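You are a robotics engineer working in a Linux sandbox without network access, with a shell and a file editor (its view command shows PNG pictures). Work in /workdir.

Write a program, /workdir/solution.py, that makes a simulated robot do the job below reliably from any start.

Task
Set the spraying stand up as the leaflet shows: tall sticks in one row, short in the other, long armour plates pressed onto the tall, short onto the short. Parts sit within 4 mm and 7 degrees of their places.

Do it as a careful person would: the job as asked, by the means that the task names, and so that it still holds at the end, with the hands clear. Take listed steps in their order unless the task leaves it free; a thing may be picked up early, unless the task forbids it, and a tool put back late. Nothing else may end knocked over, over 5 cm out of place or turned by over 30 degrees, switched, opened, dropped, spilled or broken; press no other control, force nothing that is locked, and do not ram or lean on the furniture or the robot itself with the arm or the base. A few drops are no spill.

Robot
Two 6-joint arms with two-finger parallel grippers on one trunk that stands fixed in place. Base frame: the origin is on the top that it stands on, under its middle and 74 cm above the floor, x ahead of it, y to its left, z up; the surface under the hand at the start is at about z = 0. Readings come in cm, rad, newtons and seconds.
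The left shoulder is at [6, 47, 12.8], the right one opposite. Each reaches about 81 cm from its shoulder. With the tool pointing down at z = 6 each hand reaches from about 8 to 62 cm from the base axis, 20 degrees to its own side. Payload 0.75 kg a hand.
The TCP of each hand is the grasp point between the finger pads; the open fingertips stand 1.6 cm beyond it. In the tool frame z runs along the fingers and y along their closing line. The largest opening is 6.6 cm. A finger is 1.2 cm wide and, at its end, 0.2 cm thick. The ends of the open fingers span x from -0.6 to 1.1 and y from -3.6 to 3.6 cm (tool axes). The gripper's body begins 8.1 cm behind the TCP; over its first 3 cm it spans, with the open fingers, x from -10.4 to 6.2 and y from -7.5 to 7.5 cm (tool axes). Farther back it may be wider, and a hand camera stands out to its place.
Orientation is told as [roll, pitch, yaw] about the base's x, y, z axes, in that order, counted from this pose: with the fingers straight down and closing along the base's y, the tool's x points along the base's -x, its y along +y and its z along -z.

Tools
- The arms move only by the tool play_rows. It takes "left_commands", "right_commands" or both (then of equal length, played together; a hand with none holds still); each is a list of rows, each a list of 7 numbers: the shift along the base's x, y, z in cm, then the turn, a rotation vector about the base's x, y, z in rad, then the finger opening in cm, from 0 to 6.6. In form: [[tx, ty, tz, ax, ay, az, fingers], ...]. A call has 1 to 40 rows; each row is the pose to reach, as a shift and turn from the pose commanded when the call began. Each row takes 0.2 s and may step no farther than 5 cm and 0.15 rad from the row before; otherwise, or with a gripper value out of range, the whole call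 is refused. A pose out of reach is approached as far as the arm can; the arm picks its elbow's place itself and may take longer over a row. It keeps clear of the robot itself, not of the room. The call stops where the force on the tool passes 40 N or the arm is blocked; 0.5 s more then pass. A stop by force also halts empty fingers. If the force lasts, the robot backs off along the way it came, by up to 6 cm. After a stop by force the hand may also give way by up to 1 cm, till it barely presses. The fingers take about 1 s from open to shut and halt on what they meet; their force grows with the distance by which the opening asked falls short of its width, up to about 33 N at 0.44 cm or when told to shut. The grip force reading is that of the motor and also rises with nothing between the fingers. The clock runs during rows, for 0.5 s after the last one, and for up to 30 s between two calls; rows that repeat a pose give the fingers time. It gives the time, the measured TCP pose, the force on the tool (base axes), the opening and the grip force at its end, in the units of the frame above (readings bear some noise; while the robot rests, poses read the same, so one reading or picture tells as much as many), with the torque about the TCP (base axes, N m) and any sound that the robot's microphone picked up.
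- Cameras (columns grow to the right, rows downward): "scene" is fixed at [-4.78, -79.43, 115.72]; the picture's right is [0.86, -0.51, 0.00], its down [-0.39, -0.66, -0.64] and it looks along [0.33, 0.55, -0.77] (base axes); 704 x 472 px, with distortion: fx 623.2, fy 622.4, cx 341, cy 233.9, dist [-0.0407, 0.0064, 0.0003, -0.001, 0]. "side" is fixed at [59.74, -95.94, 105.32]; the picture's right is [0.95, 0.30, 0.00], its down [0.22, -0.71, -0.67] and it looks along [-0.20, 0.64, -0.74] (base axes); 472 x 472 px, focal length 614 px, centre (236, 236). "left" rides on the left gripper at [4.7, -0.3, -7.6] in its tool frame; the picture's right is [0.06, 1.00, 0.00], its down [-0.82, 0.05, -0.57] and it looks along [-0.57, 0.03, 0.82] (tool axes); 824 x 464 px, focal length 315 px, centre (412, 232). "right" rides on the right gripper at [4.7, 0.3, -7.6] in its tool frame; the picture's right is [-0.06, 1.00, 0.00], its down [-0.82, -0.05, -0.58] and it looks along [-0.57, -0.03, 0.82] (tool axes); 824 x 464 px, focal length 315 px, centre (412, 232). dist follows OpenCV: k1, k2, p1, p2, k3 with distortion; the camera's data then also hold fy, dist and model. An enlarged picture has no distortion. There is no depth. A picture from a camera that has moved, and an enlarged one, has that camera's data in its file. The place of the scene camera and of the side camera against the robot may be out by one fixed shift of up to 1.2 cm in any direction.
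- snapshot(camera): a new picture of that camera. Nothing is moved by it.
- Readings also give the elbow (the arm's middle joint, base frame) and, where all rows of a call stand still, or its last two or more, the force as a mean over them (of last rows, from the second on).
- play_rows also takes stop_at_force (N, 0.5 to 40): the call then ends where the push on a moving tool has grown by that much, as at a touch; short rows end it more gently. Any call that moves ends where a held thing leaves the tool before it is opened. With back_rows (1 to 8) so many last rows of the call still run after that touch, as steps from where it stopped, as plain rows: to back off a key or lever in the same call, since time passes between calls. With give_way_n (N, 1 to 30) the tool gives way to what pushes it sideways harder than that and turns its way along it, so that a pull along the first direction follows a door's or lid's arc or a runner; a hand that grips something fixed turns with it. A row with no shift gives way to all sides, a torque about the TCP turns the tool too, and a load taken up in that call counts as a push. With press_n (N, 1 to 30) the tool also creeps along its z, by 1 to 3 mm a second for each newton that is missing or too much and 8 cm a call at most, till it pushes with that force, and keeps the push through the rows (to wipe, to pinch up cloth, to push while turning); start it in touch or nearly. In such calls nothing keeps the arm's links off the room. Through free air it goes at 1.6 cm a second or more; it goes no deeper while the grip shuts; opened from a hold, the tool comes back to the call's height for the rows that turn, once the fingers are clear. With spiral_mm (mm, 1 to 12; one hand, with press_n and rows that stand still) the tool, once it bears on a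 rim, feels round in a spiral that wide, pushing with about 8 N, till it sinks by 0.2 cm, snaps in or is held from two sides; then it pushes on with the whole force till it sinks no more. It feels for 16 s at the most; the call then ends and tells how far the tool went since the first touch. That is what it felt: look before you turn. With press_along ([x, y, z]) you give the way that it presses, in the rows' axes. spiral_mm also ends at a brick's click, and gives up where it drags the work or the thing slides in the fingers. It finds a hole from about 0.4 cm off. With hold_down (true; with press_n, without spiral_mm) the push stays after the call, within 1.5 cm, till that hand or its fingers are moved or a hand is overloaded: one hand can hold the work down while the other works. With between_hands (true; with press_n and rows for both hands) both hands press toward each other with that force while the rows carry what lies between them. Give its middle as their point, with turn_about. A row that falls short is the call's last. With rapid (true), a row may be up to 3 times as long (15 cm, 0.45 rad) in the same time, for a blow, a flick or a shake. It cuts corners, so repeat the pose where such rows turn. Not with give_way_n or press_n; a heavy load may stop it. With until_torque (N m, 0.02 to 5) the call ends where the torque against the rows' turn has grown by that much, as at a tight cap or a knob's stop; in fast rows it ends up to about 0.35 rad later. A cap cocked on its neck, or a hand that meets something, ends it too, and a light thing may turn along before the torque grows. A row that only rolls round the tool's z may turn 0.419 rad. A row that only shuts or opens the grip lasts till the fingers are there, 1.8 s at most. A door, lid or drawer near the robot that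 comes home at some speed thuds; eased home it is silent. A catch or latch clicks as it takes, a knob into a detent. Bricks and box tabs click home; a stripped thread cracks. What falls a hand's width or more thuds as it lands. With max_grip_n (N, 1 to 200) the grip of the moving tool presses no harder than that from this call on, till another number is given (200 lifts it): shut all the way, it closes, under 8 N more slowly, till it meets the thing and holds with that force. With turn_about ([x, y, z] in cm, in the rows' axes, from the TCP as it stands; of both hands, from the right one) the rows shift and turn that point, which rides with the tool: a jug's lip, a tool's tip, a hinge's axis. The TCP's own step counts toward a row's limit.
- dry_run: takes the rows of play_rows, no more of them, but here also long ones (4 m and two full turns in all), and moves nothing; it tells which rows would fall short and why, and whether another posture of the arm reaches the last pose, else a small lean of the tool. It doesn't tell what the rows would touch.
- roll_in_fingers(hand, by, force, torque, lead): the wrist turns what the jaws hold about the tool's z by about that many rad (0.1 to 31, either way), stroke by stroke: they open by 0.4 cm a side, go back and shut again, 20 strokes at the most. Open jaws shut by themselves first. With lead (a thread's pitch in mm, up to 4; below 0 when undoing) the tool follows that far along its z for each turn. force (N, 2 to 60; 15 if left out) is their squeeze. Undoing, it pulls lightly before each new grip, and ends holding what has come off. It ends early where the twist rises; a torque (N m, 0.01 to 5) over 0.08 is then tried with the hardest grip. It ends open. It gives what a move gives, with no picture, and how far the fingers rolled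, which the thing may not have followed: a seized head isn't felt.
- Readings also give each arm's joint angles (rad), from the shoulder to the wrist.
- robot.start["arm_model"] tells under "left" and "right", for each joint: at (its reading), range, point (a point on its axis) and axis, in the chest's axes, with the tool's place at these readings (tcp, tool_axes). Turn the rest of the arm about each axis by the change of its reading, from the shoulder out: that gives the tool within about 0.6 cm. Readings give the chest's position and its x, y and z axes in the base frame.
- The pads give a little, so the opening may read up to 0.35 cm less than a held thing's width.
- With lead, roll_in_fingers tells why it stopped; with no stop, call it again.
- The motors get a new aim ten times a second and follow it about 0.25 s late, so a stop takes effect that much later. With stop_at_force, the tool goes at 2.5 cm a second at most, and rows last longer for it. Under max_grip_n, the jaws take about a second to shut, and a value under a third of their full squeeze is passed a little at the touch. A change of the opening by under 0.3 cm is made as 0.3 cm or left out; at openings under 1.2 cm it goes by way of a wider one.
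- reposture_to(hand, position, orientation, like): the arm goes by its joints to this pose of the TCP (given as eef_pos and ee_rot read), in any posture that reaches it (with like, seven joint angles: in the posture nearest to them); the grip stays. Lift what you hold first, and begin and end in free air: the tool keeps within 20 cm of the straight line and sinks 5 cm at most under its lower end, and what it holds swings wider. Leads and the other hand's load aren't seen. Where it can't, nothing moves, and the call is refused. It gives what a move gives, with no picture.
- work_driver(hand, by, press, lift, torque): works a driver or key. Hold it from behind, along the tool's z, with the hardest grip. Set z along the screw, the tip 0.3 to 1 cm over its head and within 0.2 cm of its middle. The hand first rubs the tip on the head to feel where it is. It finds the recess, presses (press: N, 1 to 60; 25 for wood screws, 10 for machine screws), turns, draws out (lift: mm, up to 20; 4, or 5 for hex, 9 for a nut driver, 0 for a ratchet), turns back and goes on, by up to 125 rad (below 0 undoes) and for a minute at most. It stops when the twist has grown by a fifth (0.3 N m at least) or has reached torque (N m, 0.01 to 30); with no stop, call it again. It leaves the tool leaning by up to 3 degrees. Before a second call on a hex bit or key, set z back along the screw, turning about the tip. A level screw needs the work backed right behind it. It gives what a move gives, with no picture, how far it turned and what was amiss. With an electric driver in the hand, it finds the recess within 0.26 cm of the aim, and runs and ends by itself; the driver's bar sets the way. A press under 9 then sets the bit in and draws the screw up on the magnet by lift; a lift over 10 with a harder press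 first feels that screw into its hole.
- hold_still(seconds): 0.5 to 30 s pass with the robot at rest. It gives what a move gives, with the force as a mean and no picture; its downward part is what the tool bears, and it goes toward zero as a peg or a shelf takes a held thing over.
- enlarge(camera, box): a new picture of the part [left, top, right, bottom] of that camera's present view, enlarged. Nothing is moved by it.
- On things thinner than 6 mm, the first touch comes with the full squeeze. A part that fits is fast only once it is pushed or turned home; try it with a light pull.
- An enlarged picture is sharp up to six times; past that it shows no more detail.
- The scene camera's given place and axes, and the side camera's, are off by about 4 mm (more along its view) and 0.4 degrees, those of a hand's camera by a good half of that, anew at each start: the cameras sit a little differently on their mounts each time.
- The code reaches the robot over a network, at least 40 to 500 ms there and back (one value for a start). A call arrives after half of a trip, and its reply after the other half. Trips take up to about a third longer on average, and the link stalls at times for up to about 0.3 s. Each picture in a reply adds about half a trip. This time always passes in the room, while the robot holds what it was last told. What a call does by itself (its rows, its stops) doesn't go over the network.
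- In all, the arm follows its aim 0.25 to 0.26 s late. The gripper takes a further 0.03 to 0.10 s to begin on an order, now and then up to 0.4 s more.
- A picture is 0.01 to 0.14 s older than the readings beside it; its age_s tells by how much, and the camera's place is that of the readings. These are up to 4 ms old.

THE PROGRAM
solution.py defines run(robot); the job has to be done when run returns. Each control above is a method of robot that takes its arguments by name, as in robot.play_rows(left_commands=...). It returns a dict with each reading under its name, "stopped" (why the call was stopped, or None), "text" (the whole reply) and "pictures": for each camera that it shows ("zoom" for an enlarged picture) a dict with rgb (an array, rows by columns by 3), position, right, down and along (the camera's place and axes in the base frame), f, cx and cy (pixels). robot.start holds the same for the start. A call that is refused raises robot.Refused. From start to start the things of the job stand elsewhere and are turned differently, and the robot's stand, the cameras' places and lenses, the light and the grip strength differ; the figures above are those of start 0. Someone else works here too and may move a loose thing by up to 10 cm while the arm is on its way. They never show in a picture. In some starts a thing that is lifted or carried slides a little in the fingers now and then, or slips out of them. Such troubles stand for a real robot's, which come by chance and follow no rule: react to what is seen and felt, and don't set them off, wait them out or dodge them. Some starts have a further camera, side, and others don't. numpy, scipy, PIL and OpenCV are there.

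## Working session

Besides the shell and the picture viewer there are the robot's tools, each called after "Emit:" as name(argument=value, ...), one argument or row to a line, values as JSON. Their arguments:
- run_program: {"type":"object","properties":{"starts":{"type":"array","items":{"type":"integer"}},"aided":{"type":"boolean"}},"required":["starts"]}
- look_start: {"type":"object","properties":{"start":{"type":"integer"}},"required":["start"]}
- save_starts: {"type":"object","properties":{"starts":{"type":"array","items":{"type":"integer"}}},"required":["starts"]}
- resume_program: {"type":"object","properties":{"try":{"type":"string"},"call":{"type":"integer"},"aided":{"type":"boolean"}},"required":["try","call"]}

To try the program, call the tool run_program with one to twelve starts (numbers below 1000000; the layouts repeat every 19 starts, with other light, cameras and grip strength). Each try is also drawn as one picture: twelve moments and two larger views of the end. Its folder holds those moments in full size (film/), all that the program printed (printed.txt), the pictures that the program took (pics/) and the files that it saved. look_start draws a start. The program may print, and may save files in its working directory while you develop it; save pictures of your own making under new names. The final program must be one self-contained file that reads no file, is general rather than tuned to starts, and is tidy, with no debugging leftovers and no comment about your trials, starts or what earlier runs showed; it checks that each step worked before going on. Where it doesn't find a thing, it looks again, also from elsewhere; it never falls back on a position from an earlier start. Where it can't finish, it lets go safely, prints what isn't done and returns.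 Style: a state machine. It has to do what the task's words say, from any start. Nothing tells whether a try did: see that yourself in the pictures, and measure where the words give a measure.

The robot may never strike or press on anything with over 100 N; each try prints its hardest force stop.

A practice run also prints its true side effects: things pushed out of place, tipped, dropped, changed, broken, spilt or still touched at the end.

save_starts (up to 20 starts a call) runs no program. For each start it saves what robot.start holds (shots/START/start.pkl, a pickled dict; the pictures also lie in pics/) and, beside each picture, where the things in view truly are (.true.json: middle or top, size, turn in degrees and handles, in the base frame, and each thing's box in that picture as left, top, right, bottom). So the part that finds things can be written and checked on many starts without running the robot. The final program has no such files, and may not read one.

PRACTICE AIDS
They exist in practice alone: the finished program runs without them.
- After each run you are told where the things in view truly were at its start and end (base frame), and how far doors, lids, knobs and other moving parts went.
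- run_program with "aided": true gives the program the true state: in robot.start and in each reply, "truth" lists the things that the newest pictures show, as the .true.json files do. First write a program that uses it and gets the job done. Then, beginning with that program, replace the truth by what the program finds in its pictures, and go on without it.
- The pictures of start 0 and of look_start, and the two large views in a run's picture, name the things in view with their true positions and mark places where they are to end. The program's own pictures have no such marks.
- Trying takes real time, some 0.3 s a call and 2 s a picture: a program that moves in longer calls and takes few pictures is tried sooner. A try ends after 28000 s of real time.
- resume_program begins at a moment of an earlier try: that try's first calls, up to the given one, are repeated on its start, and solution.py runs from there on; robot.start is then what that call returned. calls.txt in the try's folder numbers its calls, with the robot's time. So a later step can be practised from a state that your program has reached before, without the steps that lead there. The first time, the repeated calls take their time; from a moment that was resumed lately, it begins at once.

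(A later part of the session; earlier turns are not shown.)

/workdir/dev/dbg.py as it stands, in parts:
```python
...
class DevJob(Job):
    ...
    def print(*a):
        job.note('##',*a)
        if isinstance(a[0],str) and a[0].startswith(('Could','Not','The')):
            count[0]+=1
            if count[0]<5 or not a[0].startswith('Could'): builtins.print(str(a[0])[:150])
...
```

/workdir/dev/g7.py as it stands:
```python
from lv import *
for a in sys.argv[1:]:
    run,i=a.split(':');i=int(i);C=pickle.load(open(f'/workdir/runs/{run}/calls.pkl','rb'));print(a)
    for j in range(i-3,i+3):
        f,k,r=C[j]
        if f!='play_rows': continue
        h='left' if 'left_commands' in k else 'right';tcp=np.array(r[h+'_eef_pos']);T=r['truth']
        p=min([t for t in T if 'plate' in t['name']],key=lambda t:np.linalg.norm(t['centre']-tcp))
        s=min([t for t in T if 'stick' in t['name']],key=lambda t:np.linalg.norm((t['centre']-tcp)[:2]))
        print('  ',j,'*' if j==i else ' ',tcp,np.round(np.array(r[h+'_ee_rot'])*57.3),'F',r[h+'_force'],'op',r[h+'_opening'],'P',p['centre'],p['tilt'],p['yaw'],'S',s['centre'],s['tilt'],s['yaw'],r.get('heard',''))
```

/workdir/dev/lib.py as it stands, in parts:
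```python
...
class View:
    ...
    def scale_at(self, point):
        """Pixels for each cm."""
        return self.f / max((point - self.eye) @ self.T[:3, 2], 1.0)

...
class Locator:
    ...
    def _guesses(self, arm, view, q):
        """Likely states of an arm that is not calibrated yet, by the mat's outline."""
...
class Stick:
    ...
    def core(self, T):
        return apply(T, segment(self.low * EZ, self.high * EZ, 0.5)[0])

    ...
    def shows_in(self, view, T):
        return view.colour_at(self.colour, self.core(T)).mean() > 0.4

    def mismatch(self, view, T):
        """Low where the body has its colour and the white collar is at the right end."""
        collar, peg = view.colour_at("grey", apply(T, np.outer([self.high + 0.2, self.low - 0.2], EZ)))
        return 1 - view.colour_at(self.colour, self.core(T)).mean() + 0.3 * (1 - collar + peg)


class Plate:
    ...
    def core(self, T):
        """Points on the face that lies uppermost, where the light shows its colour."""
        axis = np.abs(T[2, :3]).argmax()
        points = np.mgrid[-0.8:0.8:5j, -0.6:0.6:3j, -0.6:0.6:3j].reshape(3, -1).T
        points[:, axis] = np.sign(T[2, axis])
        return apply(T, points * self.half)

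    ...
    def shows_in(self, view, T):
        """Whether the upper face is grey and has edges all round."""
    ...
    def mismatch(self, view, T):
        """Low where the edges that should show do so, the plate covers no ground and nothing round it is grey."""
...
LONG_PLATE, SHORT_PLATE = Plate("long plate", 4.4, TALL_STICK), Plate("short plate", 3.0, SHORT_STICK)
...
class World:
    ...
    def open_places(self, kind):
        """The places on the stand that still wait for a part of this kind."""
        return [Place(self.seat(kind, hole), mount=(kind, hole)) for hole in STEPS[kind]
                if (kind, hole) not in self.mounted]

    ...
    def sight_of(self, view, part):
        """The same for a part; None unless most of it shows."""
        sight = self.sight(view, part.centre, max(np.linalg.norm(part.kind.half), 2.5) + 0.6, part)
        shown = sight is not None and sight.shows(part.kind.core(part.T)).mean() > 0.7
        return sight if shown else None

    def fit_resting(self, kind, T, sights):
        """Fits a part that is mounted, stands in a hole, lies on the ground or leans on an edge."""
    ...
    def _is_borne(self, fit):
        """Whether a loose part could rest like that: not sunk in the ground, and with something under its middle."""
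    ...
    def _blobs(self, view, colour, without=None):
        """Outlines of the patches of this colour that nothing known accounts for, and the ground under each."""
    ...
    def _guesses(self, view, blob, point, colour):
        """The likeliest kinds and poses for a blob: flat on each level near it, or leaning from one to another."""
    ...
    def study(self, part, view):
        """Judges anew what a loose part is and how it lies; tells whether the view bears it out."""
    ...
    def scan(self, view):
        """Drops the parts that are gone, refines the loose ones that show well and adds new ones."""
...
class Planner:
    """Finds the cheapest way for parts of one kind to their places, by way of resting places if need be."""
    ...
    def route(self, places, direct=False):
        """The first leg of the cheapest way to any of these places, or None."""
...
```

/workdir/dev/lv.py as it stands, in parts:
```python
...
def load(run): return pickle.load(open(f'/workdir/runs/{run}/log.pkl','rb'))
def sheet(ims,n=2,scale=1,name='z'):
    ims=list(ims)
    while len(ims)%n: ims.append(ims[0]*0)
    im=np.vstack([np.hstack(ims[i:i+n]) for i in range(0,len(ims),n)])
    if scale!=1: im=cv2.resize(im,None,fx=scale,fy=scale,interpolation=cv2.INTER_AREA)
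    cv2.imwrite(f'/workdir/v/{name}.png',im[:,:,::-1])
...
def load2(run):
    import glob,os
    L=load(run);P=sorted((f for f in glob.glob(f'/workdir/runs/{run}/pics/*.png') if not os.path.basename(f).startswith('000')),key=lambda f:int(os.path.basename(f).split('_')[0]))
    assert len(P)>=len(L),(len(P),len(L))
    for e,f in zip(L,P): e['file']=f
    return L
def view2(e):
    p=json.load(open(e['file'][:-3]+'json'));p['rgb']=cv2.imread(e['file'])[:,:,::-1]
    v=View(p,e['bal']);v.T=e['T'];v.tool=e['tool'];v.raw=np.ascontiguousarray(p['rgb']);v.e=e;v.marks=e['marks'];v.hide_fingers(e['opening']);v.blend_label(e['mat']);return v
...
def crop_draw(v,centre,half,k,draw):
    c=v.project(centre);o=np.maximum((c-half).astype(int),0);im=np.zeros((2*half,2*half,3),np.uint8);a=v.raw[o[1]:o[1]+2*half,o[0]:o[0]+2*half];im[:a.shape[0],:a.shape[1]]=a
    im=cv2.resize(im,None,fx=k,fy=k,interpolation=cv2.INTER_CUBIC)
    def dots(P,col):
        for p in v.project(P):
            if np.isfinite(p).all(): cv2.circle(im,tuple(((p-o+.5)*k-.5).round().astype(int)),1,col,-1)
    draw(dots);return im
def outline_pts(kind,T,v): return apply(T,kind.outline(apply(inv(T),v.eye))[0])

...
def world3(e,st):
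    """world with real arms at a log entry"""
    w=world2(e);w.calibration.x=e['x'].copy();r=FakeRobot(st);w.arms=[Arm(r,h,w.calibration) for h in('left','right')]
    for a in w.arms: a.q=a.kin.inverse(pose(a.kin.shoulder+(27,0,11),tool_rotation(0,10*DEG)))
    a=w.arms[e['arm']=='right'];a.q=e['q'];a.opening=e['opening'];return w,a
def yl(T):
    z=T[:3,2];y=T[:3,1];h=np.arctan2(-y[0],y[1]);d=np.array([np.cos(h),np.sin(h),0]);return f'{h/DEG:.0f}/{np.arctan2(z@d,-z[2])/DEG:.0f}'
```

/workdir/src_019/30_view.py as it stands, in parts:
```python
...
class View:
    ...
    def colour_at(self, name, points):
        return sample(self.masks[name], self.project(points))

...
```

```bash
cd /workdir/dev; python3 g7.py 019_start46:222 019_start46:226 024_start41:565 024_start41:571 024_start41:641 024_start29:340 | cut -c1-200; sed -n 98,104p ../runs/019_start41/trace.txt | cut -c1-200
```

```text
019_start46:222
   219   [44.17  4.06 14.35] [ 2. 22. 91.] F [-10.2, 8.7, -2.6] op 1.71 P [44.1, 3.2, 12.9] 3 -90.0 S [44.2, 3.1, 6.5] 0 -109.0 
   220   [44.37  3.93 14.38] [ 1. 22. 91.] F [0.7, -0.9, 2.2] op 1.71 P [44.4, 3.1, 12.9] 2 -90.0 S [44.2, 3.1, 6.5] 0 -109.0 
   221   [44.27  3.78 14.07] [ 2. 22. 91.] F [3.6, -3.8, 4.3] op 1.71 P [44.3, 2.9, 12.6] 2 -90.0 S [44.2, 3.0, 6.5] 1 -109.0 
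   223   [44.32  3.74 14.03] [ 1. 23. 90.] F [7.5, -7.5, 10.1] op 1.71 P [44.3, 2.9, 12.6] 1 -90.0 S [44.2, 3.0, 6.5] 1 -109.0 
   224   [44.24  3.85 14.03] [ 1. 23. 91.] F [1.2, -1.1, 8.6] op 1.71 P [44.2, 3.0, 12.6] 1 -91.0 S [44.2, 3.1, 6.4] 0 -109.0 
019_start46:226
   223   [44.32  3.74 14.03] [ 1. 23. 90.] F [7.5, -7.5, 10.1] op 1.71 P [44.3, 2.9, 12.6] 1 -90.0 S [44.2, 3.0, 6.5] 1 -109.0 
   224   [44.24  3.85 14.03] [ 1. 23. 91.] F [1.2, -1.1, 8.6] op 1.71 P [44.2, 3.0, 12.6] 1 -91.0 S [44.2, 3.1, 6.4] 0 -109.0 
   226 * [44.31  4.05 14.31] [ 2. 23. 91.] F [-9.9, 8.5, -3.8] op 1.71 P [44.3, 3.2, 12.8] 2 -91.0 S [44.2, 3.1, 6.5] 0 -109.0 
   227   [44.42  3.98 14.78] [ 2. 23. 91.] F [-1.8, 1.1, 0.8] op 1.71 P [44.4, 3.1, 13.3] 1 -90.0 S [44.2, 3.1, 6.5] 0 -109.0 
   228   [44.53  3.94 15.31] [ 1. 23. 90.] F [-9.3, 8.5, -3.8] op 1.71 P [44.5, 3.1, 13.8] 1 -91.0 S [44.2, 3.1, 6.5] 0 -109.0 
024_start41:565
   562   [43.93  8.02 13.3 ] [-1.  6. 89.] F [4.4, -5.3, 0.3] op 1.7 P [44.0, 8.1, 12.3] 1 90.0 S [44.2, 8.2, 6.5] 0 -105.0 
   564   [43.87  8.08 12.58] [-1.  6. 89.] F [7.7, -6.1, 1.3] op 1.7 P [44.0, 8.1, 11.6] 1 90.0 S [44.1, 8.2, 6.5] 0 -105.0 
   565 * [43.87  8.05 12.25] [-1.  6. 89.] F [8.4, -7.8, 3.3] op 1.7 P [44.0, 8.1, 11.3] 1 90.0 S [44.1, 8.1, 6.5] 1 -105.0 
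   566   [43.83  8.06 13.1 ] [-1.  6. 89.] F [-4.3, 4.3, -3.1] op 1.7 P [44.0, 8.1, 12.1] 1 90.0 S [44.1, 8.2, 6.5] 0 -105.0 
   567   [43.94  7.99 13.95] [-2.  7. 89.] F [-0.5, 0.2, 0.4] op 1.7 P [44.0, 8.1, 13.0] 1 90.0 S [44.1, 8.2, 6.5] 0 -105.0 
024_start41:571
   569   [43.66  8.28 12.61] [-1.  6. 89.] F [5.4, -6.2, 0.6] op 1.7 P [43.8, 8.4, 11.7] 2 90.0 S [44.0, 8.2, 6.5] 2 -105.0 
   570   [43.82  8.16 12.27] [-1.  6. 89.] F [6.2, -6.8, 4.9] op 1.7 P [43.9, 8.2, 11.3] 1 90.0 S [44.1, 8.2, 6.5] 1 -104.0 
   571 * [43.95  7.94 13.02] [-2.  7. 89.] F [-5.4, 5.5, -2.6] op 1.7 P [44.1, 8.0, 12.0] 1 90.0 S [44.1, 8.2, 6.5] 0 -104.0 
   572   [44.01  7.88 14.16] [-2.  7. 89.] F [-4.0, 3.3, -1.2] op 1.7 P [44.1, 7.9, 13.2] 1 90.0 S [44.1, 8.2, 6.5] 0 -104.0 
   573   [44.    7.89 14.11] [-2.  7. 89.] F [-0.5, 0.9, 0.2] op 1.7 P [44.1, 7.9, 13.1] 1 90.0 S [44.1, 8.2, 6.5] 0 -104.0 
024_start41:641
   638   [43.82  8.18 13.09] [-2.  8. 89.] F [5.8, -5.7, 1.8] op 1.7 P [43.9, 8.2, 12.2] 1 90.0 S [44.2, 8.1, 6.5] 0 -88.0 
   639   [43.84  8.16 12.44] [-2.  8. 89.] F [0.4, -0.1, 0.6] op 1.7 P [44.0, 8.2, 11.5] 1 90.0 S [44.1, 8.2, 6.5] 1 -88.0 
   640   [43.83  8.17 12.19] [-2.  8. 89.] F [7.3, -7.2, 7.5] op 1.7 P [44.0, 8.2, 11.3] 1 90.0 S [44.1, 8.2, 6.5] 1 -87.0 
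   641 * [43.79  8.22 12.48] [-2.  8. 89.] F [-4.7, 4.7, -2.7] op 1.7 P [43.9, 8.3, 11.6] 1 90.0 S [44.1, 8.2, 6.5] 1 -87.0 
   642   [43.96  8.08 13.22] [-3.  9. 88.] F [3.0, -2.0, 1.0] op 1.7 P [44.1, 8.1, 12.3] 2 90.0 S [44.1, 8.2, 6.5] 0 -87.0 
024_start29:340
   337   [43.97 -2.42 14.16] [ -2. -15.  87.] F [-9.4, -9.0, -4.1] op 1.73 P [44.2, -2.3, 12.8] 7 88.0 S [44.3, -2.6, 6.5] 0 -112.0 
   338   [43.98 -2.41 14.16] [ -2. -15.  87.] F [1.0, 0.8, 0.4] op 1.73 P [44.2, -2.3, 12.8] 7 88.0 S [44.3, -2.6, 6.5] 0 -112.0 
   339   [43.92 -2.47 14.19] [ -2. -15.  87.] F [2.8, 2.2, 1.9] op 1.73 P [44.1, -2.3, 12.8] 7 88.0 S [44.3, -2.6, 6.5] 0 -112.0 
   340 * [43.79 -2.65 12.86] [ -1. -14.  86.] F [9.8, 10.1, 2.6] op 1.73 P [44.0, -2.5, 11.5] 6 88.0 S [44.2, -2.6, 6.5] 2 -112.0 
   341   [43.8  -2.64 12.87] [ -1. -14.  86.] F [2.4, 3.1, 0.2] op 1.73 P [44.0, -2.5, 11.5] 6 88.0 S [44.2, -2.6, 6.5] 2 -112.0 
   342   [44.01 -2.35 14.04] [ -2. -15.  87.] F [-8.4, -9.3, -4.8] op 1.73 P [44.3, -2.2, 12.7] 8 88.0 S [44.3, -2.6, 6.5] 0 -112.0 
APPROACH>GRIP call 290-292 look 89 t None cpu 0.9 
GRIP>CARRY call 292-299 look 90 t 682.6 cpu 0.6 
CARRY>ALIGN call 299-301 look 91 t 687.1 cpu 0.1  hold [0.16 0.01 1.48] found 0.93 seen 1.00 miss [0.17 4.38]
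ALIGN>PRESS call 301-313 look 94 t None cpu 2.4  hold [0.18 0.01 1.45] found 0.88 seen 1.00 miss [0.11 1.29]
## Could not press a plate onto its stick: the long plate does not go onto its pin
PRESS>RECOVER call 313-317 look 95 t None cpu 0.1  hold [0.19 0.01 1.43] found 0.92 seen 0.88 miss [ 0.75 -0.59]
RECOVER>CARRY call 317-323 look 95 t 723.8 cpu 0.0  hold [0.19 0.01 1.43] found 0.92 seen 0.88 miss [0.78 2.51]
```

```bash
cd /workdir/dev; python3 - <<'E'
from lv import *
C=pickle.load(open('/workdir/runs/024_start41/calls.pkl','rb'))
for j in range(638,644):
    f,k,r=C[j]
    if f=='play_rows': print(j,np.round(k['left_commands'][-1],2),r['left_eef_pos'],r['left_force'])
    else: print(j,f)
E
grep -n "CYCLE" ../runs/024_start41/trace.txt | sed -n 34,44p | cut -c1-120
cat > g9.py <<'E'
from lv import *
import glob,os,re
rows=[]
for d in sorted(glob.glob('/workdir/runs/01[89]_start*')+glob.glob('/workdir/runs/024_start*')):
    L=pickle.load(open(d+'/log.pkl','rb'))
    for k in range(1,len(L)-1):
        a,b=L[k],L[k+1]
        if a['state']=='ALIGN' and b['state']=='CHECK' and a['hold'] and 'plate' in a['hold'][0] and a['truth']:
            T=a['tool']@a['hold'][1];p=min([t for t in a['truth'] if 'plate' in t['name']],key=lambda t:np.linalg.norm(t['centre']-T[:3,3]))
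            rows.append((np.degrees(np.arccos(T[2,2])),p['tilt'],(np.degrees(np.arctan2(T[1,0],T[0,0]))-p['yaw']+90)%180-90,(p['yaw'])%180-90,*(T[:3,3]-p['centre']),d[-11:],k))
R=np.array([r[:7] for r in rows]);print(len(R));print(np.percentile(np.abs(R),[50,90,99],axis=0).round(2))
for r in sorted(rows,key=lambda r:-r[1])[:10]: print(np.round(r[:7],1),*r[7:])
E
python3 g9.py
```

```text
638 [-0.04  0.03 -0.4   0.    0.    0.    0.  ] [43.82, 8.18, 13.09] [5.8, -5.7, 1.8]
639 [-0.02  0.02 -0.83  0.    0.    0.    0.  ] [43.84, 8.16, 12.44] [0.4, -0.1, 0.6]
640 [-0.1   0.09 -0.65  0.    0.    0.    0.  ] [43.83, 8.17, 12.19] [7.3, -7.2, 7.5]
641 [ 0.23 -0.22  0.82 -0.01 -0.01  0.    0.  ] [43.79, 8.22, 12.48] [-4.7, 4.7, -2.7]
642 [ 0.05 -0.05  0.54 -0.   -0.   -0.    0.  ] [43.96, 8.08, 13.22] [3.0, -2.0, 1.0]
643 snapshot
115:## CYCLE 0 0 566 (np.float64(0.05600298872910379), np.float64(0.10920515325530822))
116:## CYCLE 1 0 571 (np.float64(0.1849244674115163), np.float64(0.08099198496960192))
117:## CYCLE 2 0 579 (np.float64(0.11264630023438284), np.float64(0.05205657138070663))
118:## CYCLE 3 0 588 (np.float64(0.04061820263446231), np.float64(0.07873774055634541))
119:## CYCLE 4 0 595 (np.float64(0.05532135260608037), np.float64(0.08410486800198491))
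120:## CYCLE 5 0 602 (np.float64(0.08174772958968564), np.float64(0.7999929987730479))
121:## CYCLE 6 0 606 (np.float64(0.13605092411570727), np.float64(-0.0013380239972722308))
122:## CYCLE 7 0 612 (np.float64(0.11618427791213867), np.float64(0.08264480799631002))
123:## CYCLE 8 0 622 (np.float64(0.13686476422717178), np.float64(0.07247889216113457))
124:## CYCLE 9 0 632 (np.float64(0.03427539670367475), np.float64(0.023883447263024493))
125:## CYCLE 10 0 641 (np.float64(0.13389230812743153), np.float64(0.04182743877236561))
206
[[ 1.24  1.    0.36  0.    0.42  0.48  0.06]
 [ 3.21  4.    0.95 59.5   0.57  1.01  0.14]
 [89.43 89.95  1.78 90.    0.62  1.14  0.26]]
[ 90.1  93.   -1.  -59.    0.5   0.1  -0. ] /024_start5 73
[ 91.1  91.   -0.7 -59.   -0.5   0.6  -0.2] 018_start28 148
[89.5 90.  -1.8 32.  -0.5  0.5 -0. ] 018_start28 15
[88.1 89.  -0.4 30.  -0.5 -0.5 -0.1] 018_start26 77
[87.3 88.  -0.2  0.  -0.6 -0.5 -0.1] 024_start26 69
[87.5 87.  -0.3 60.   0.   0.1 -0. ] 018_start24 68
[87.4 87.  -0.2 60.  -0.1  0.1 -0. ] 024_start24 69
[ 14.8  17.    0.1 -31.   -0.    0.1   0.2] 024_start24 58
[16.4 15.  -0.4 59.  -0.1  0.1 -0.1] 018_start24 73
[ 16.2  15.   -0.6 -31.   -0.5   0.6  -0.2] 018_start28 136
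```

```bash
cd /workdir/dev; sed -i "s/if a\['state'\]=='ALIGN' and b/if a['state']=='ALIGN' and a['hold'] and (a['tool']@a['hold'][1])[2,3]>7.5 and b/" g9.py; python3 g9.py; for s in 5 21; do grep -n -B5 -A6 "Could" ../runs/024_start$s/trace.txt | grep -v CYCLE | cut -c1-170; done
```

```text
145
[[1.   1.   0.35 0.   0.41 0.48 0.05]
 [2.14 2.   0.91 1.   0.57 1.02 0.13]
 [4.84 3.56 1.37 1.   0.62 1.14 0.18]]
[ 6.   5.  -1.   0.  -0.4  1.  -0.1] 018_start25 131
[ 1.6  4.  -0.2  0.   0.1 -1.  -0.1] 024_start29 70
[2.5 3.  1.1 0.  0.6 0.1 0. ] 018_start22 69
[ 3.4  3.  -0.7  0.  -0.4  0.9  0. ] 018_start25 79
[ 2.8  3.   0.1  0.  -0.5  0.1 -0.1] 018_start27 70
[ 0.5  3.   0.4  0.  -0.   0.4 -0.3] 018_start35 133
[ 0.5  3.  -1.   1.   0.1  0.5 -0.1] 019_start38 58
[ 2.4  3.  -0.4  0.  -0.  -0.1  0. ] 024_start24 53
[ 1.4  2.   0.8  0.   0.7  0.1 -0. ] 018_start22 80
[ 1.9  2.   0.8  0.   0.5  0.1 -0.1] 018_start22 96
65-PRESS>RELEASE call 233-334 look 54 t 676.0 cpu 0.6  hold [0.31 0.04 1.5 ] found 0.97 seen 1.00 miss [ 0.07 -0.08]
66-RELEASE>CHECK call 334-336 look 54 t 679.6 cpu 0.0 
67-CHECK>CHOOSE call 336-337 look 55 t None cpu 0.8 [-0.16 -0.04 -0.14  0.87 -0.89  3.94]True
68-CHOOSE>TURN call 337-337 look 55 t None cpu 0.0 
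69:## Could not turn a mounted plate into line: the fingers do not get round the long plate
70-TURN>RECOVER call 337-346 look 56 t 696.7 cpu 0.2 
71-RECOVER>CHOOSE call 346-349 look 57 t None cpu 0.4 
72-CHOOSE>TURN call 349-349 look 57 t None cpu 0.0 
73-TURN>CHECK call 349-358 look 58 t 718.2 cpu 0.2 
74-CHECK>CHOOSE call 358-359 look 59 t None cpu 0.2 [-0.09 -0.03 -0.07 -0.85 -0.76 -0.79]True
75-CHOOSE>APPROACH call 359-359 look 59 t None cpu 1.1 left long plate [48.01 38.25  0.88] up[0.   1.   0.01] w4.4 -> [25.96 -4.96  1.45] cost 8.0 z[-0.47 -0.17 -0.87]
69-PRESS>RELEASE call 262-367 look 55 t 809.9 cpu 0.6  hold [0.21 0.03 1.33] found 0.90 seen 1.00 miss [0.19 0.03]
70-RELEASE>CHECK call 367-369 look 55 t 814.1 cpu 0.0 
71-CHECK>CHOOSE call 369-370 look 56 t None cpu 0.3 [-0.02 -0.    0.09 -0.18  0.36 -4.75]True
72-CHOOSE>TURN call 370-370 look 56 t None cpu 0.0 
73:## Could not turn a mounted plate into line: the fingers do not get round the long plate
74-TURN>RECOVER call 370-375 look 57 t 822.4 cpu 0.2 
75-RECOVER>CHOOSE call 375-378 look 58 t None cpu 0.2 
76-CHOOSE>TURN call 378-378 look 58 t None cpu 0.0 
77-TURN>CHECK call 378-387 look 59 t 844.7 cpu 0.2 
78-CHECK>CHOOSE call 387-388 look 60 t None cpu 0.8 [-0.02 -0.07 -0.09 -0.36 -0.01  0.49]True
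79-CHOOSE>APPROACH call 388-388 look 60 t None cpu 0.9 left long plate [25.17 27.01  1.43] up[-0. -0.  1.] w1.8 -> 1 cost 4.9 z[-0.05  0.61 -0.79]
```

```bash
cd /workdir/dev; cat lv.py | head -70; tail -32 ../runs/024_start38/trace.txt | grep -v CYCLE | cut -c1-150 | uniq -f5 | tail -12; grep -n "48\.[0-9]* 3[12]" ../runs/019_start38/trace.txt | cut -c1-200
```

```text
import pickle,numpy as np,sys,cv2,json,time
sys.path.insert(0,'/workdir/dev')
from lib import *
np.set_printoptions(precision=2,suppress=True,linewidth=200)
def mkview(e):
    v=View(e['p'],e['bal']);v.T=e['T'];v.tool=e['tool'];v.raw=e['p']['rgb'];v.tag=e.get('tag','');v.e=e
    if e['p']['f']<400: v.hide_fingers(e['opening'])
    return v
def load(run): return pickle.load(open(f'/workdir/runs/{run}/log.pkl','rb'))
def sheet(ims,n=2,scale=1,name='z'):
    ims=list(ims)
    while len(ims)%n: ims.append(ims[0]*0)
    im=np.vstack([np.hstack(ims[i:i+n]) for i in range(0,len(ims),n)])
    if scale!=1: im=cv2.resize(im,None,fx=scale,fy=scale,interpolation=cv2.INTER_AREA)
    cv2.imwrite(f'/workdir/v/{name}.png',im[:,:,::-1])
def drawbox(im,v,T,half,col=(0,255,0),k=1,o=(0,0)):
    import itertools
    C=np.array(list(itertools.product((-1,1),repeat=3)))
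    for i in range(8):
        for j in range(i):
            if np.abs(C[i]-C[j]).sum()==2:
                p=(v.project(apply(T,np.linspace(C[i],C[j],12)*half))-o+0.5)*k-0.5;p=p[np.isfinite(p).all(1)&(np.abs(p)<5000).all(1)]
                if len(p)>1: cv2.polylines(im,[(p*16).astype(np.int32)],False,col,1,cv2.LINE_AA,4)
def truth(s):
    import re
    out=[];on=False
    for l in open('/workdir/v/a1.txt'):
        if l.startswith('start'): on=int(l.split()[1])==s%19;continue
        if on:
            m=re.match(r'\s*(\w+) .*?(\w+) (\[.*?\]) (\[.*?\]) (\S+) (\S+)',l);out.append((m[1]+' '+m[2],np.array(eval(m[3])),float(m[5]),float(m[6]),eval(m[4])))
    return out
def mkworld(L):
    S=L[-1]['stand'];cal=Calibration(('left','right'),np.r_[S[:2,3],np.arctan2(S[1,0],S[0,0])])
    return World(cal,L[0]['mat'],[(6,47,0),(6,-47,0)])
KINDS={k.name:k for k in STEPS}
def load2(run):
    import glob,os
    L=load(run);P=sorted((f for f in glob.glob(f'/workdir/runs/{run}/pics/*.png') if not os.path.basename(f).startswith('000')),key=lambda f:int(os.path.basename(f).split('_')[0]))
    assert len(P)>=len(L),(len(P),len(L))
    for e,f in zip(L,P): e['file']=f
    return L
def view2(e):
    p=json.load(open(e['file'][:-3]+'json'));p['rgb']=cv2.imread(e['file'])[:,:,::-1]
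    v=View(p,e['bal']);v.T=e['T'];v.tool=e['tool'];v.raw=np.ascontiguousarray(p['rgb']);v.e=e;v.marks=e['marks'];v.hide_fingers(e['opening']);v.blend_label(e['mat']);return v
class FakeArm:
    def __init__(s,y): s.kin=type('K',(),dict(shoulder=np.array([6,y,12.8])))
def world2(e,parts=True):
    S=e['stand'];cal=Calibration(('left','right'),np.r_[S[:2,3],np.arctan2(S[1,0],S[0,0])])
    w=World(cal,e['mat'],[FakeArm(47),FakeArm(-47)]);w.racks={KINDS[k]:r for k,r in e['racks'].items()};w.leaflet=e['leaflet']
    if parts:
        w.loose=[Part(KINDS[k],T) for k,T in e['loose']];w.mounted={(KINDS[k],i):Part(KINDS[k],w.seat(KINDS[k],i)) for k,i in e['mounted']}
    return w
def to_true(e,start):
    T=truth(start);m=np.mean([t[1][:2] for t in T if 'stick' in t[0]],0)-[8.65,0]
    return flat_pose(*m,0)@inv(e['mat'])
def tname(t): n=t['name'].split();return n[0]+' '+n[-1]
def crop_draw(v,centre,half,k,draw):
    c=v.project(centre);o=np.maximum((c-half).astype(int),0);im=np.zeros((2*half,2*half,3),np.uint8);a=v.raw[o[1]:o[1]+2*half,o[0]:o[0]+2*half];im[:a.shape[0],:a.shape[1]]=a
    im=cv2.resize(im,None,fx=k,fy=k,interpolation=cv2.INTER_CUBIC)
    def dots(P,col):
        for p in v.project(P):
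            if np.isfinite(p).all(): cv2.circle(im,tuple(((p-o+.5)*k-.5).round().astype(int)),1,col,-1)
    draw(dots);return im
def outline_pts(kind,T,v): return apply(T,kind.outline(apply(inv(T),v.eye))[0])

def plot(x,y,c=None,xr=None,yr=None,title='',w=300,h=300):
    x,y=np.asarray(x,float),np.asarray(y,float);xr=xr or (np.nanmin(x),np.nanmax(x)+1e-9);yr=yr or (np.nanmin(y),np.nanmax(y)+1e-9)
    im=np.full((h,w,3),255,np.uint8);X=lambda v:int((v-xr[0])/(xr[1]-xr[0])*(w-1));Y=lambda v:int((yr[1]-v)/(yr[1]-yr[0])*(h-1))
    for v in np.linspace(*yr,9): cv2.line(im,(0,Y(v)),(w,Y(v)),(220,220,220))
    cv2.line(im,(X(0),0),(X(0),h),(150,150,150));cv2.line(im,(0,Y(0)),(w,Y(0)),(150,150,150));cv2.rectangle(im,(0,0),(w-1,h-1),(0,0,0))
APPROACH>GRIP call 403-406 look 63 t None cpu 0.5 
GRIP>CARRY call 406-412 look 64 t 891.1 cpu 0.4 
CARRY>ALIGN call 412-414 look 65 t 894.9 cpu 0.1  hold [0.25 0.02 1.36] found 1.00 seen 1.00 miss [0.08 3.33]
ALIGN>PRESS call 414-419 look 67 t None cpu 0.7  hold [0.26 0.01 1.33] found 0.99 seen 1.00 miss [0.16 1.49]
PRESS>RELEASE call 419-529 look 67 t 1159.3 cpu 0.7  hold [0.26 0.01 1.33] found 0.99 seen 1.00 miss [ 0.17 -0.01]
RELEASE>CHECK call 529-531 look 67 t 1163.2 cpu 0.0 
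CHECK>CHOOSE call 531-532 look 68 t None cpu 0.6 [-0.01 -0.01  0.03  0.28  0.52 -0.95]True
CHOOSE>APPROACH call 532-532 look 68 t None cpu 1.1 left long plate [48.64 32.08  1.03] up[0.04 0.55 0.83] w4.4 -> [27.5   0.5   1.45] cost 5.9 z[-0.1
APPROACH>CHOOSE call 532-535 look 69 t None cpu 2.3 
## Could not decide which part goes where next: no long plate is in sight and in reach
CHOOSE>RECOVER call 535-535 look 69 t None cpu 3.2 
FINISH>FINISH call 535-535 look 69 t None cpu 0.0 
93:CHOOSE>APPROACH call 281-281 look 82 t None cpu 1.0 left long plate [48.67 31.94  0.66] up[-0.03 -0.23  0.97] w4.4 -> [24.5   5.5   1.45] cost 6.4 z[ 0.02 -0.03 -1.  ]
95:CHOOSE>APPROACH call 284-284 look 83 t None cpu 1.2 left long plate [48.65 32.05  1.01] up[-0.    0.54  0.84] w4.4 -> [30.5   5.5   1.45] cost 6.8 z[-0.13 -0.4  -0.91]
```

```bash
cd /workdir/dev; sed -n '70,200p' lv.py; cat g2.py; python3 - <<'E'
from lv import *
L=load2('024_start38')
for k in (67,68):
    print(k,L[k]['state'],[(n,T[:3,3],T[2,:3]) for n,T in L[k]['loose'] if 'long' in n])
print([t for t in L[68]['truth'] if 'long' in t['name'] and t['centre'][2]<3])
E
python3 g2.py 024_start38 68
```

```text
    cv2.line(im,(X(0),0),(X(0),h),(150,150,150));cv2.line(im,(0,Y(0)),(w,Y(0)),(150,150,150));cv2.rectangle(im,(0,0),(w-1,h-1),(0,0,0))
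    c=np.zeros(len(x)) if c is None else np.asarray(c,float);c=(c-c.min())/(np.ptp(c)+1e-9)
    for a,b,k in zip(x,y,c):
        if np.isfinite(a+b): cv2.circle(im,(X(a),Y(np.clip(b,*yr))),2,(int(255*k),60,int(255-255*k)),-1)
    cv2.putText(im,f'{title} y{yr[0]:.3g}..{yr[1]:.3g}',(4,14),0,0.45,(0,0,0),1,cv2.LINE_AA);return im
class FakeRobot:
    def __init__(s,n): s.start=pickle.load(open(f'/workdir/shots/{n%19}/start.pkl','rb'))
def world3(e,st):
    """world with real arms at a log entry"""
    w=world2(e);w.calibration.x=e['x'].copy();r=FakeRobot(st);w.arms=[Arm(r,h,w.calibration) for h in('left','right')]
    for a in w.arms: a.q=a.kin.inverse(pose(a.kin.shoulder+(27,0,11),tool_rotation(0,10*DEG)))
    a=w.arms[e['arm']=='right'];a.q=e['q'];a.opening=e['opening'];return w,a
def yl(T):
    z=T[:3,2];y=T[:3,1];h=np.arctan2(-y[0],y[1]);d=np.array([np.cos(h),np.sin(h),0]);return f'{h/DEG:.0f}/{np.arctan2(z@d,-z[2])/DEG:.0f}'
from lv import *
L=load2(sys.argv[1]);sheet([cv2.putText(cv2.imread(L[int(i)]['file'])[:,:,::-1].copy(),f"{i} {L[int(i)]['state']}",(5,25),0,0.9,(255,0,255),2) for i in sys.argv[2:]],3,0.55)
67 CHECK [('long plate', array([48.64, 32.08,  1.03]), array([0.04, 0.55, 0.83])), ('long plate', array([36.26, -0.26,  2.07]), array([0.08, 0.73, 0.68]))]
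68 APPROACH [('long plate', array([48.64, 32.08,  1.03]), array([0.04, 0.55, 0.83])), ('long plate', array([36.26, -0.26,  2.07]), array([0.08, 0.73, 0.68]))]
[{'name': 'long bent armour plate', 'centre': [48.5, 31.5, 1.0], 'size': [4.4, 1.8, 1.3], 'yaw': -19.0, 'tilt': 30, 'foot_top_z': [0.0, 2.0]}]
```

```bash
cd /workdir/dev; cat > j1.py <<'E'
from lv import *
run,k=sys.argv[1],int(sys.argv[2]);st=int(run.split('start')[1]);L=load2(run);e=L[k];v=view2(e);w,a=world3(e,st)
part=min(w.loose,key=lambda p:np.linalg.norm(p.centre-e['target'][1][:3,3]))
print('study',w.study(part,v),part.centre,part.T[2,:3]);w.scan(v)
print([(p.kind.name,p.centre,p.T[2,:3]) for p in w.loose if p.kind is part.kind])
for p in [p for p in w.loose if p.kind is part.kind]:
    l=Planner(w,p.kind,[p]).route(w.open_places(p.kind));print(p.centre,l and (l.cost,l.arm.name,l.width,yl(p.T@l.grasp)))
sheet([crop_draw(v,part.centre,90,3,lambda d:d(outline_pts(part.kind,part.T,v),(255,0,255)))],1)
f=[i for i,x in enumerate(L) if any(np.linalg.norm(T[:2,3]-(36.26,-.26))<1 for n,T in x['loose'])];print(f[:1],f[-1:])
E
python3 j1.py 024_start38 68
```

```text
study False [48.64 32.08  1.03] [0.04 0.55 0.83]
[('long plate', array([48.64, 32.08,  1.03]), array([0.04, 0.55, 0.83])), ('long plate', array([36.26, -0.26,  2.07]), array([0.08, 0.73, 0.68]))]
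[48.64 32.08  1.03] (np.float64(5.898038534234345), 'left', np.float64(4.4), '72/-26')
[36.26 -0.26  2.07] None
[46] [68]
```

View /workdir/v/z.png

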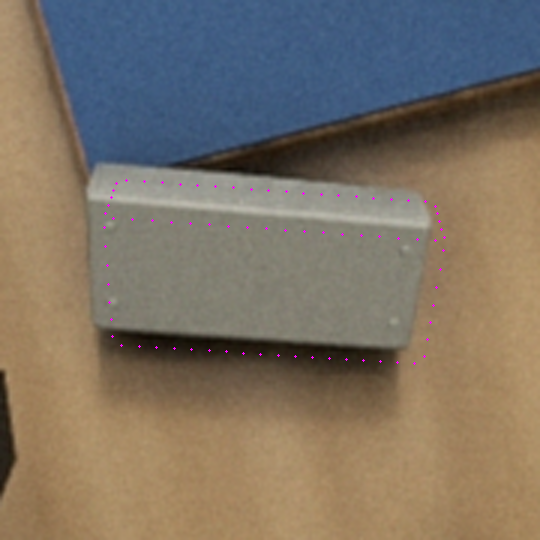

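```bash
cd /workdir/dev; cat > j2.py <<'E'
from lv import *
run,k=sys.argv[1],int(sys.argv[2]);st=int(run.split('start')[1]);L=load2(run);e=L[k];v=view2(e);w,a=world3(e,st)
part=min(w.loose,key=lambda p:np.linalg.norm(p.centre-e['target'][1][:3,3]))
s=w.sight_of(v,part);print(s is None)
G=[(part.kind,part.T)]
for blob,point in w._blobs(v,'grey',part):
    if np.linalg.norm(point-part.centre)<2: G+=w._guesses(v,blob,point,'grey')
for kd,T in G:
    f=w.fit_resting(kd,T,[s]);print(kd.name,f.T[:3,3],f.T[2,:3],f'{f.seen:.2f} {f.found:.2f} mis {kd.mismatch(s,f.T):.2f}',w._is_borne(f),kd.shows_in(s,f.T),f"{s.colour_at('grey',kd.core(f.T)).mean():.2f}")
sheet([np.dstack([s.masks[m] for m in ('grey','wood','free')]).astype(np.uint8),np.clip(s.rgb,0,255).astype(np.uint8) if s.rgb.max()<256 else (s.rgb/256).astype(np.uint8)],2,2)
print(e['bal'])
E
python3 j2.py 024_start38 68; sed -n 1,110p ../src/30_view.py
```

```text
False
long plate [48.81 32.    0.65] [0.   0.01 1.  ] 1.00 0.66 mis 0.40 True False 1.00
long plate [48.94 31.9   0.65] [-0.  0.  1.] 1.00 0.49 mis 0.50 True False 1.00
long plate [49.01 31.77  0.65] [-0.  0. -1.] 1.00 0.48 mis 0.79 True False 1.00
long plate [48.95 31.91  0.65] [-0.    0.01  1.  ] 1.00 0.49 mis 0.40 True False 1.00
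long plate [49.05 31.75  0.65] [-0.  0. -1.] 1.00 0.42 mis 0.81 True False 1.00
long plate [48.91 32.02  0.91] [-0.  1.  0.] 1.00 0.44 mis 0.90 True False 1.00
long plate [48.88 31.87  0.9 ] [-0. -1.  0.] 1.00 0.39 mis 0.95 True False 1.00
long plate [48.93 32.08  0.91] [0.   1.   0.01] 1.00 0.56 mis 0.76 True False 1.00
long plate [48.93 32.07  0.91] [ 0.   -1.   -0.01] 1.00 0.63 mis 0.76 True False 1.00
long plate [48.96 31.95  0.64] [0.   0.01 1.  ] 1.00 0.71 mis 0.40 True False 1.00
long plate [48.96 31.88  0.65] [-0.  0. -1.] 1.00 0.53 mis 0.79 True False 1.00
long plate [48.96 31.95  0.64] [0.   0.01 1.  ] 1.00 0.71 mis 0.40 True False 1.00
long plate [48.96 31.88  0.65] [-0.  0. -1.] 1.00 0.55 mis 0.79 True False 1.00
long plate [48.96 32.15  0.9 ] [ 0.  1. -0.] 1.00 0.51 mis 0.92 True False 1.00
long plate [48.94 32.11  0.91] [ 0.   -1.   -0.01] 1.00 0.77 mis 0.84 True False 1.00
long plate [48.94 32.09  0.91] [-0.    1.    0.01] 1.00 0.66 mis 0.74 True False 1.00
long plate [48.93 32.08  0.91] [ 0.   -1.   -0.02] 1.00 0.84 mis 0.68 True False 1.00
long plate [48.95 31.92  0.65] [-0.    0.01  1.  ] 1.00 0.62 mis 0.38 True False 1.00
long plate [48.95 31.92  0.65] [-0.    0.01  1.  ] 1.00 0.62 mis 0.38 True False 1.00
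long plate [48.93 31.9   0.65] [-0. -0. -1.] 1.00 0.49 mis 0.76 True False 1.00
long plate [48.93 31.9   0.65] [-0. -0. -1.] 1.00 0.49 mis 0.76 True False 1.00
long plate [48.88 31.87  0.9 ] [-0.  1. -0.] 1.00 0.39 mis 0.91 True False 1.00
long plate [48.88 31.87  0.9 ] [-0.  1. -0.] 1.00 0.39 mis 0.91 True False 1.00
long plate [48.87 31.86  0.9 ] [-0. -1.  0.] 1.00 0.41 mis 0.96 True False 1.00
long plate [48.87 31.86  0.9 ] [-0. -1.  0.] 1.00 0.41 mis 0.96 True False 1.00
long plate [48.95 31.93  0.65] [-0.    0.01  1.  ] 1.00 0.67 mis 0.38 True False 1.00
long plate [48.95 31.89  0.65] [-0. -0. -1.] 1.00 0.53 mis 0.78 True False 1.00
long plate [48.94 31.8   0.65] [-0. -0.  1.] 1.00 0.41 mis 0.56 True False 1.00
long plate [49.01 31.77  0.66] [-0.  0. -1.] 1.00 0.44 mis 0.79 True False 1.00
long plate [48.77 31.59  0.91] [ 0. -1. -0.] 1.00 0.55 mis 0.81 True False 1.00
long plate [48.92 32.07  0.91] [0.   1.   0.01] 1.00 0.56 mis 0.76 True False 1.00
[ 0.02 -0.08  4.53]
# ---------------------------------------------------------------- pictures

# Log colour ratios (red / green, blue / green), counted from the plates' grey.
CHROMA = {"mat": (-0.375, 0.40), "wood": (0.195, -0.28), "grey": (0.0, 0.0),
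          "red": (0.96, -0.19), "yellow": (0.33, -1.10)}


def log_colours(rgb):
    logs = np.log(cv2.GaussianBlur(rgb.astype(np.float32), (0, 0), 0.8) + 4)
    return np.dstack([logs[..., 0] - logs[..., 1], logs[..., 2] - logs[..., 1], logs[..., 1]])


def white_balance(rgb):
    """A camera's colour cast and exposure, from the blue of the mat."""
    logs = log_colours(rgb)
    blue = (logs[..., 1] - logs[..., 0] > 0.35) & (logs[..., 2] > np.log(45))
    if blue.mean() < 0.01:
        return None
    return (np.median(logs[blue], 0) - [*CHROMA["mat"], 0]).astype(np.float32)


def sample(image, pixels):
    """Bilinear values of an image at an array of pixel positions; bytes count from 0 to 1."""
    flat = np.nan_to_num(pixels.reshape(-1, 2), nan=-9.0).clip(-9, 9999).astype(np.float32)
    padded = np.pad(flat, ((0, -len(flat) % 512 + 512), (0, 0))).reshape(-1, 512, 2)
    values = cv2.remap(image, padded, None, cv2.INTER_LINEAR) / np.float32(255 if image.dtype == np.uint8 else 1)
    return values.reshape((-1,) + image.shape[2:])[:len(flat)].reshape(pixels.shape[:-1] + image.shape[2:])


def grown(mask, pixels):
    kernel = np.ones((2 * abs(pixels) + 1,) * 2, np.uint8)
    return cv2.dilate(mask, kernel) if pixels > 0 else cv2.erode(mask, kernel)


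class View:
    """One picture, with its camera's pose T and its pixels sorted by colour."""

    def __init__(self, picture, balance):
        self.T = camera_pose(picture)
        self.f, self.centre = picture["f"], np.array([picture["cx"], picture["cy"]]) - PIXEL_CENTRE
        rgb = np.ascontiguousarray(picture["rgb"])
        if "dist" in picture:
            given = np.array([[self.f, 0, self.centre[0]], [0, picture["fy"], self.centre[1]], [0, 0, 1]])
            plain = np.array([[self.f, 0, self.centre[0]], [0, self.f, self.centre[1]], [0, 0, 1]])
            rgb = cv2.undistort(rgb, given, np.array(picture["dist"], float), None, plain)
        self.rgb = (cv2.GaussianBlur(rgb.astype(np.float32), (0, 0), 0.6) * 256).astype(np.uint16)
        logs = log_colours(rgb) - balance
        a, b, light = cv2.split(logs)
        lit, shade, red = ramp(light, -1.5, -1.1), ramp(light, -0.8, -1.3), self.rgb[..., 0] / np.float32(256)
        unclipped = a + ramp(red, 225, 245) * np.maximum(-0.8 * b - a, 0)
        grey = (ramp(b - unclipped, -0.33, -0.21) * ramp(b - a, 0.42, 0.26) * ramp(np.abs(unclipped + b), 0.3, 0.2)
                * ramp(light, -0.75, -0.45))
        masks = {
            "mat": ramp(b - a, 0.38, 0.55) * lit,
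            "wood": ramp(np.hypot(unclipped - 0.22, b + 0.32), 0.24, 0.16) * lit,
            "grey": grey,
            "white": grey * ramp(light, -0.1, 0.2),
            "cream": np.max([ramp(a - b, 0.04, 0.09), ramp(red, 249, 254), ramp(light, 0.82, 0.88)], 0),
            "dark": ramp(light, -0.6, -0.8),
            "red": ramp(a + 0.1 * shade, 0.45, 0.65) * ramp(a + b, 0.15, 0.35),
            "yellow": ramp(-b, 0.52, 0.66) * ramp(-b - a, 0.2, 0.34),
            "free": np.pad(np.ones(np.array(a.shape) - 4), 2),
        }
        self.masks = {name: (mask * 255).astype(np.uint8) for name, mask in masks.items()}
        self.tool = None

    @property
    def eye(self):
        return self.T[:3, 3]

    def blank(self):
        return np.zeros_like(self.masks["free"])

    def silhouette(self, points, image=None):
        """Paints the convex hull of these points, as far as they lie before the camera."""
        image = self.blank() if image is None else image
        pixels = self.project(points)
        pixels = pixels[np.isfinite(pixels).all(1)]
        if len(pixels) > 2:
            cv2.fillConvexPoly(image, cv2.convexHull(pixels.round().astype(np.int32)), 255)
        return image

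    def hide_fingers(self, opening):
        """Masks out the fingers and, in the lower corners, their carriage."""
        cover = self.blank()
        for side in (-1, 1):
            self.silhouette(apply(self.tool, finger_corners(opening, side)), cover)
        near = grown(cover, 10) * (self.masks["dark"] > 127)
        height, width = cover.shape
        near[int(0.65 * height):, :width // 5] = near[int(0.65 * height):, -width // 5:] = 255
        self.masks["free"] = np.pad(~grown(grown(cover, -5) | near, 1)[2:-2, 2:-2], 2)

    def blend_label(self, mat):
        """Counts the mat's cream label, with its letters, as mat; a plate that lies on it stays grey."""
        corners = apply(mat, LABEL)
        paper = grown(self.silhouette(corners), 1) & self.masks["free"] & self.masks["cream"] > 127
        size = int(min(0.22 * self.scale_at(corners.mean(0)), 8)) + 1
        paper = grown(grown(paper.astype(np.uint8), size + 1), -size) > 0
        self.masks["grey"][paper], self.masks["mat"][paper] = 0, 255

    def cropped(self, centre, radius):
        """The part of the view that shows this ball, or None."""
        depth = (centre - self.eye) @ self.T[:3, 2]
        if depth < 2:
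            return None
        pixel, size = self.project(centre), np.array(self.rgb.shape[1::-1])
        reach = radius * self.f * np.linalg.norm(centre - self.eye) / depth ** 2 + 12
        low, high = (np.clip(pixel + sign * reach, 0, size).astype(int) for sign in (-1, 1))
        if np.any(high - low < 12):
            return None
```

View /workdir/v/z.png

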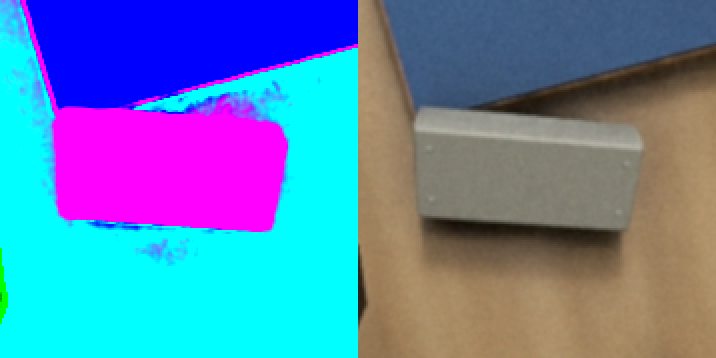

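```bash
cd /workdir/dev; python3 - <<'E'
from lv import *
L=load2('024_start38');ims=[]
T=[T for n,T in L[46]['loose'] if np.linalg.norm(T[:2,3]-(36.26,-.26))<1][0];print(T[:3,3],T[:3,0],T[:3,2],L[46]['stand'][:2,3])
for k in (45,46,52):
    v=view2(L[k]);print(k,L[k]['state'],v.scale_at(T[:3,3]))
    ims.append(crop_draw(v,T[:3,3],70,3,lambda d:d(outline_pts(LONG_PLATE,T,v),(255,0,255))))
sheet(ims,3)
E
cat e1.py
```

```text
[36.26 -0.26  2.07] [0.04 1.   0.08] [ 0.73 -0.08  0.68] [41.51 -9.5 ]
45 ALIGN 13.939121789651534
46 ALIGN 15.118937778313912
52 CARRY 27.463900712169
from lv import *
import multiprocessing as mp,collections
# fresh detection of plates in single views vs truth
RUNS=[(f'018_start{n}',n) for n in (21,22,24,25,26,27,28,29,30,33,35,36)]
def one(a):
    run,st,i,e=a;v=view2(e);w=world2(e);W=to_true(e,st);out=[]
    w.loose=[p for p in w.loose if isinstance(p.kind,Stick)]
    T=[t for t in (e['truth'] or []) if 'plate' in t['name'] and t['centre'][2]<5]
    w._cover=lambda v:None;w.scan(v);got=[p for p in w.loose if isinstance(p.kind,Plate)];used=set()
    for t in T:
        c=apply(inv(W),t['centre']);sc=v.scale_at(c)
        near=[p for p in got if np.linalg.norm(p.centre-c)<1.2]
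        s=w.sight(v,c,3.0);vis=s is not None and s.shows(c+CORNERS*[1.6,1.6,.6]).mean()>.99
        if near:
            p=near[0];used.add(p);tilt=np.degrees(np.arccos(p.T[2,2]));yaw=np.degrees(np.arctan2(p.T[1,0],p.T[0,0]))
            r='kind' if p.kind.name!=tname(t) else 'att' if abs(tilt-t['tilt'])>15 else 'pose' if abs((yaw-t['yaw']+90)%180-90)>6 or np.linalg.norm(p.centre-c)>.5 else 'ok'
            if r=='ok' and t['tilt']==90: r='ok+' if np.sin(np.arctan2(p.T[1,2],p.T[0,2])-np.radians(t['yaw']))>0 else 'ok-'
            out.append((run,i,r,sc,t['tilt'],tuple(t['centre']),p.kind.name,p.T))
        elif vis and sc>6: out.append((run,i,'miss',sc,t['tilt'],tuple(t['centre']),tname(t),pose(c)))
    for p in got:
        if p not in used and not any(np.linalg.norm(apply(W,p.centre)-t[1])<1.2 for t in truth(st)): out.append((run,i,'phantom',v.scale_at(p.centre),-1,tuple(p.centre.round(1)),p.kind.name,p.T))
    return out
def show(rows,name='z',n=6):
    ims=[];C={}
    for run,i,r,sc,tilt,c,k,T in rows:
        C.setdefault(run,None);C[run]=C[run] or load2(run);v=view2(C[run][i]);h=int(max(3.6*sc,25))
        im=cv2.resize(crop_draw(v,T[:3,3],h,max(1,round(110/h)),lambda d:d(outline_pts(KINDS[k],T,v),(0,255,0)) if r!='miss' else None),(220,220))
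        cv2.putText(im,f'{run[-2:]} {i} {r} s{sc:.0f} t{tilt} {k[0]}',(2,12),0,0.42,(255,0,255),1,cv2.LINE_AA);ims.append(im)
    sheet(ims,n,name=name)
if __name__=='__main__':
    jobs=[]
    for run,st in RUNS:
        L=load2(run);jobs+=[(run,st,i,e) for i,e in enumerate(L) if e['marks'] and not e['hold'] and i>=12 and i%2 and e['truth'] is not None]
    with mp.Pool(2) as P: R=sum(P.map(one,jobs,8),[])
    pickle.dump(R,open('/workdir/v/e1.pkl','wb'))
    for lo,hi in((6,9),(9,14),(14,99)):
        for name,f in(('flat',lambda t:t==0),('tilt',lambda t:0<t<60),('side',lambda t:t>=60),('ph',lambda t:t<0)):
            print(lo,hi,name,dict(collections.Counter(r[2][:2] if r[2][:2]=='ok' else r[2] for r in R if lo<=r[3]<hi and f(r[4]))))
    S=collections.defaultdict(collections.Counter)
    for r in R:
        if r[2] in('ok+','ok-'): S[r[0][-2:],r[5]][r[2]]+=1
    print({k:(v['ok+'],v['ok-']) for k,v in S.items()})
```

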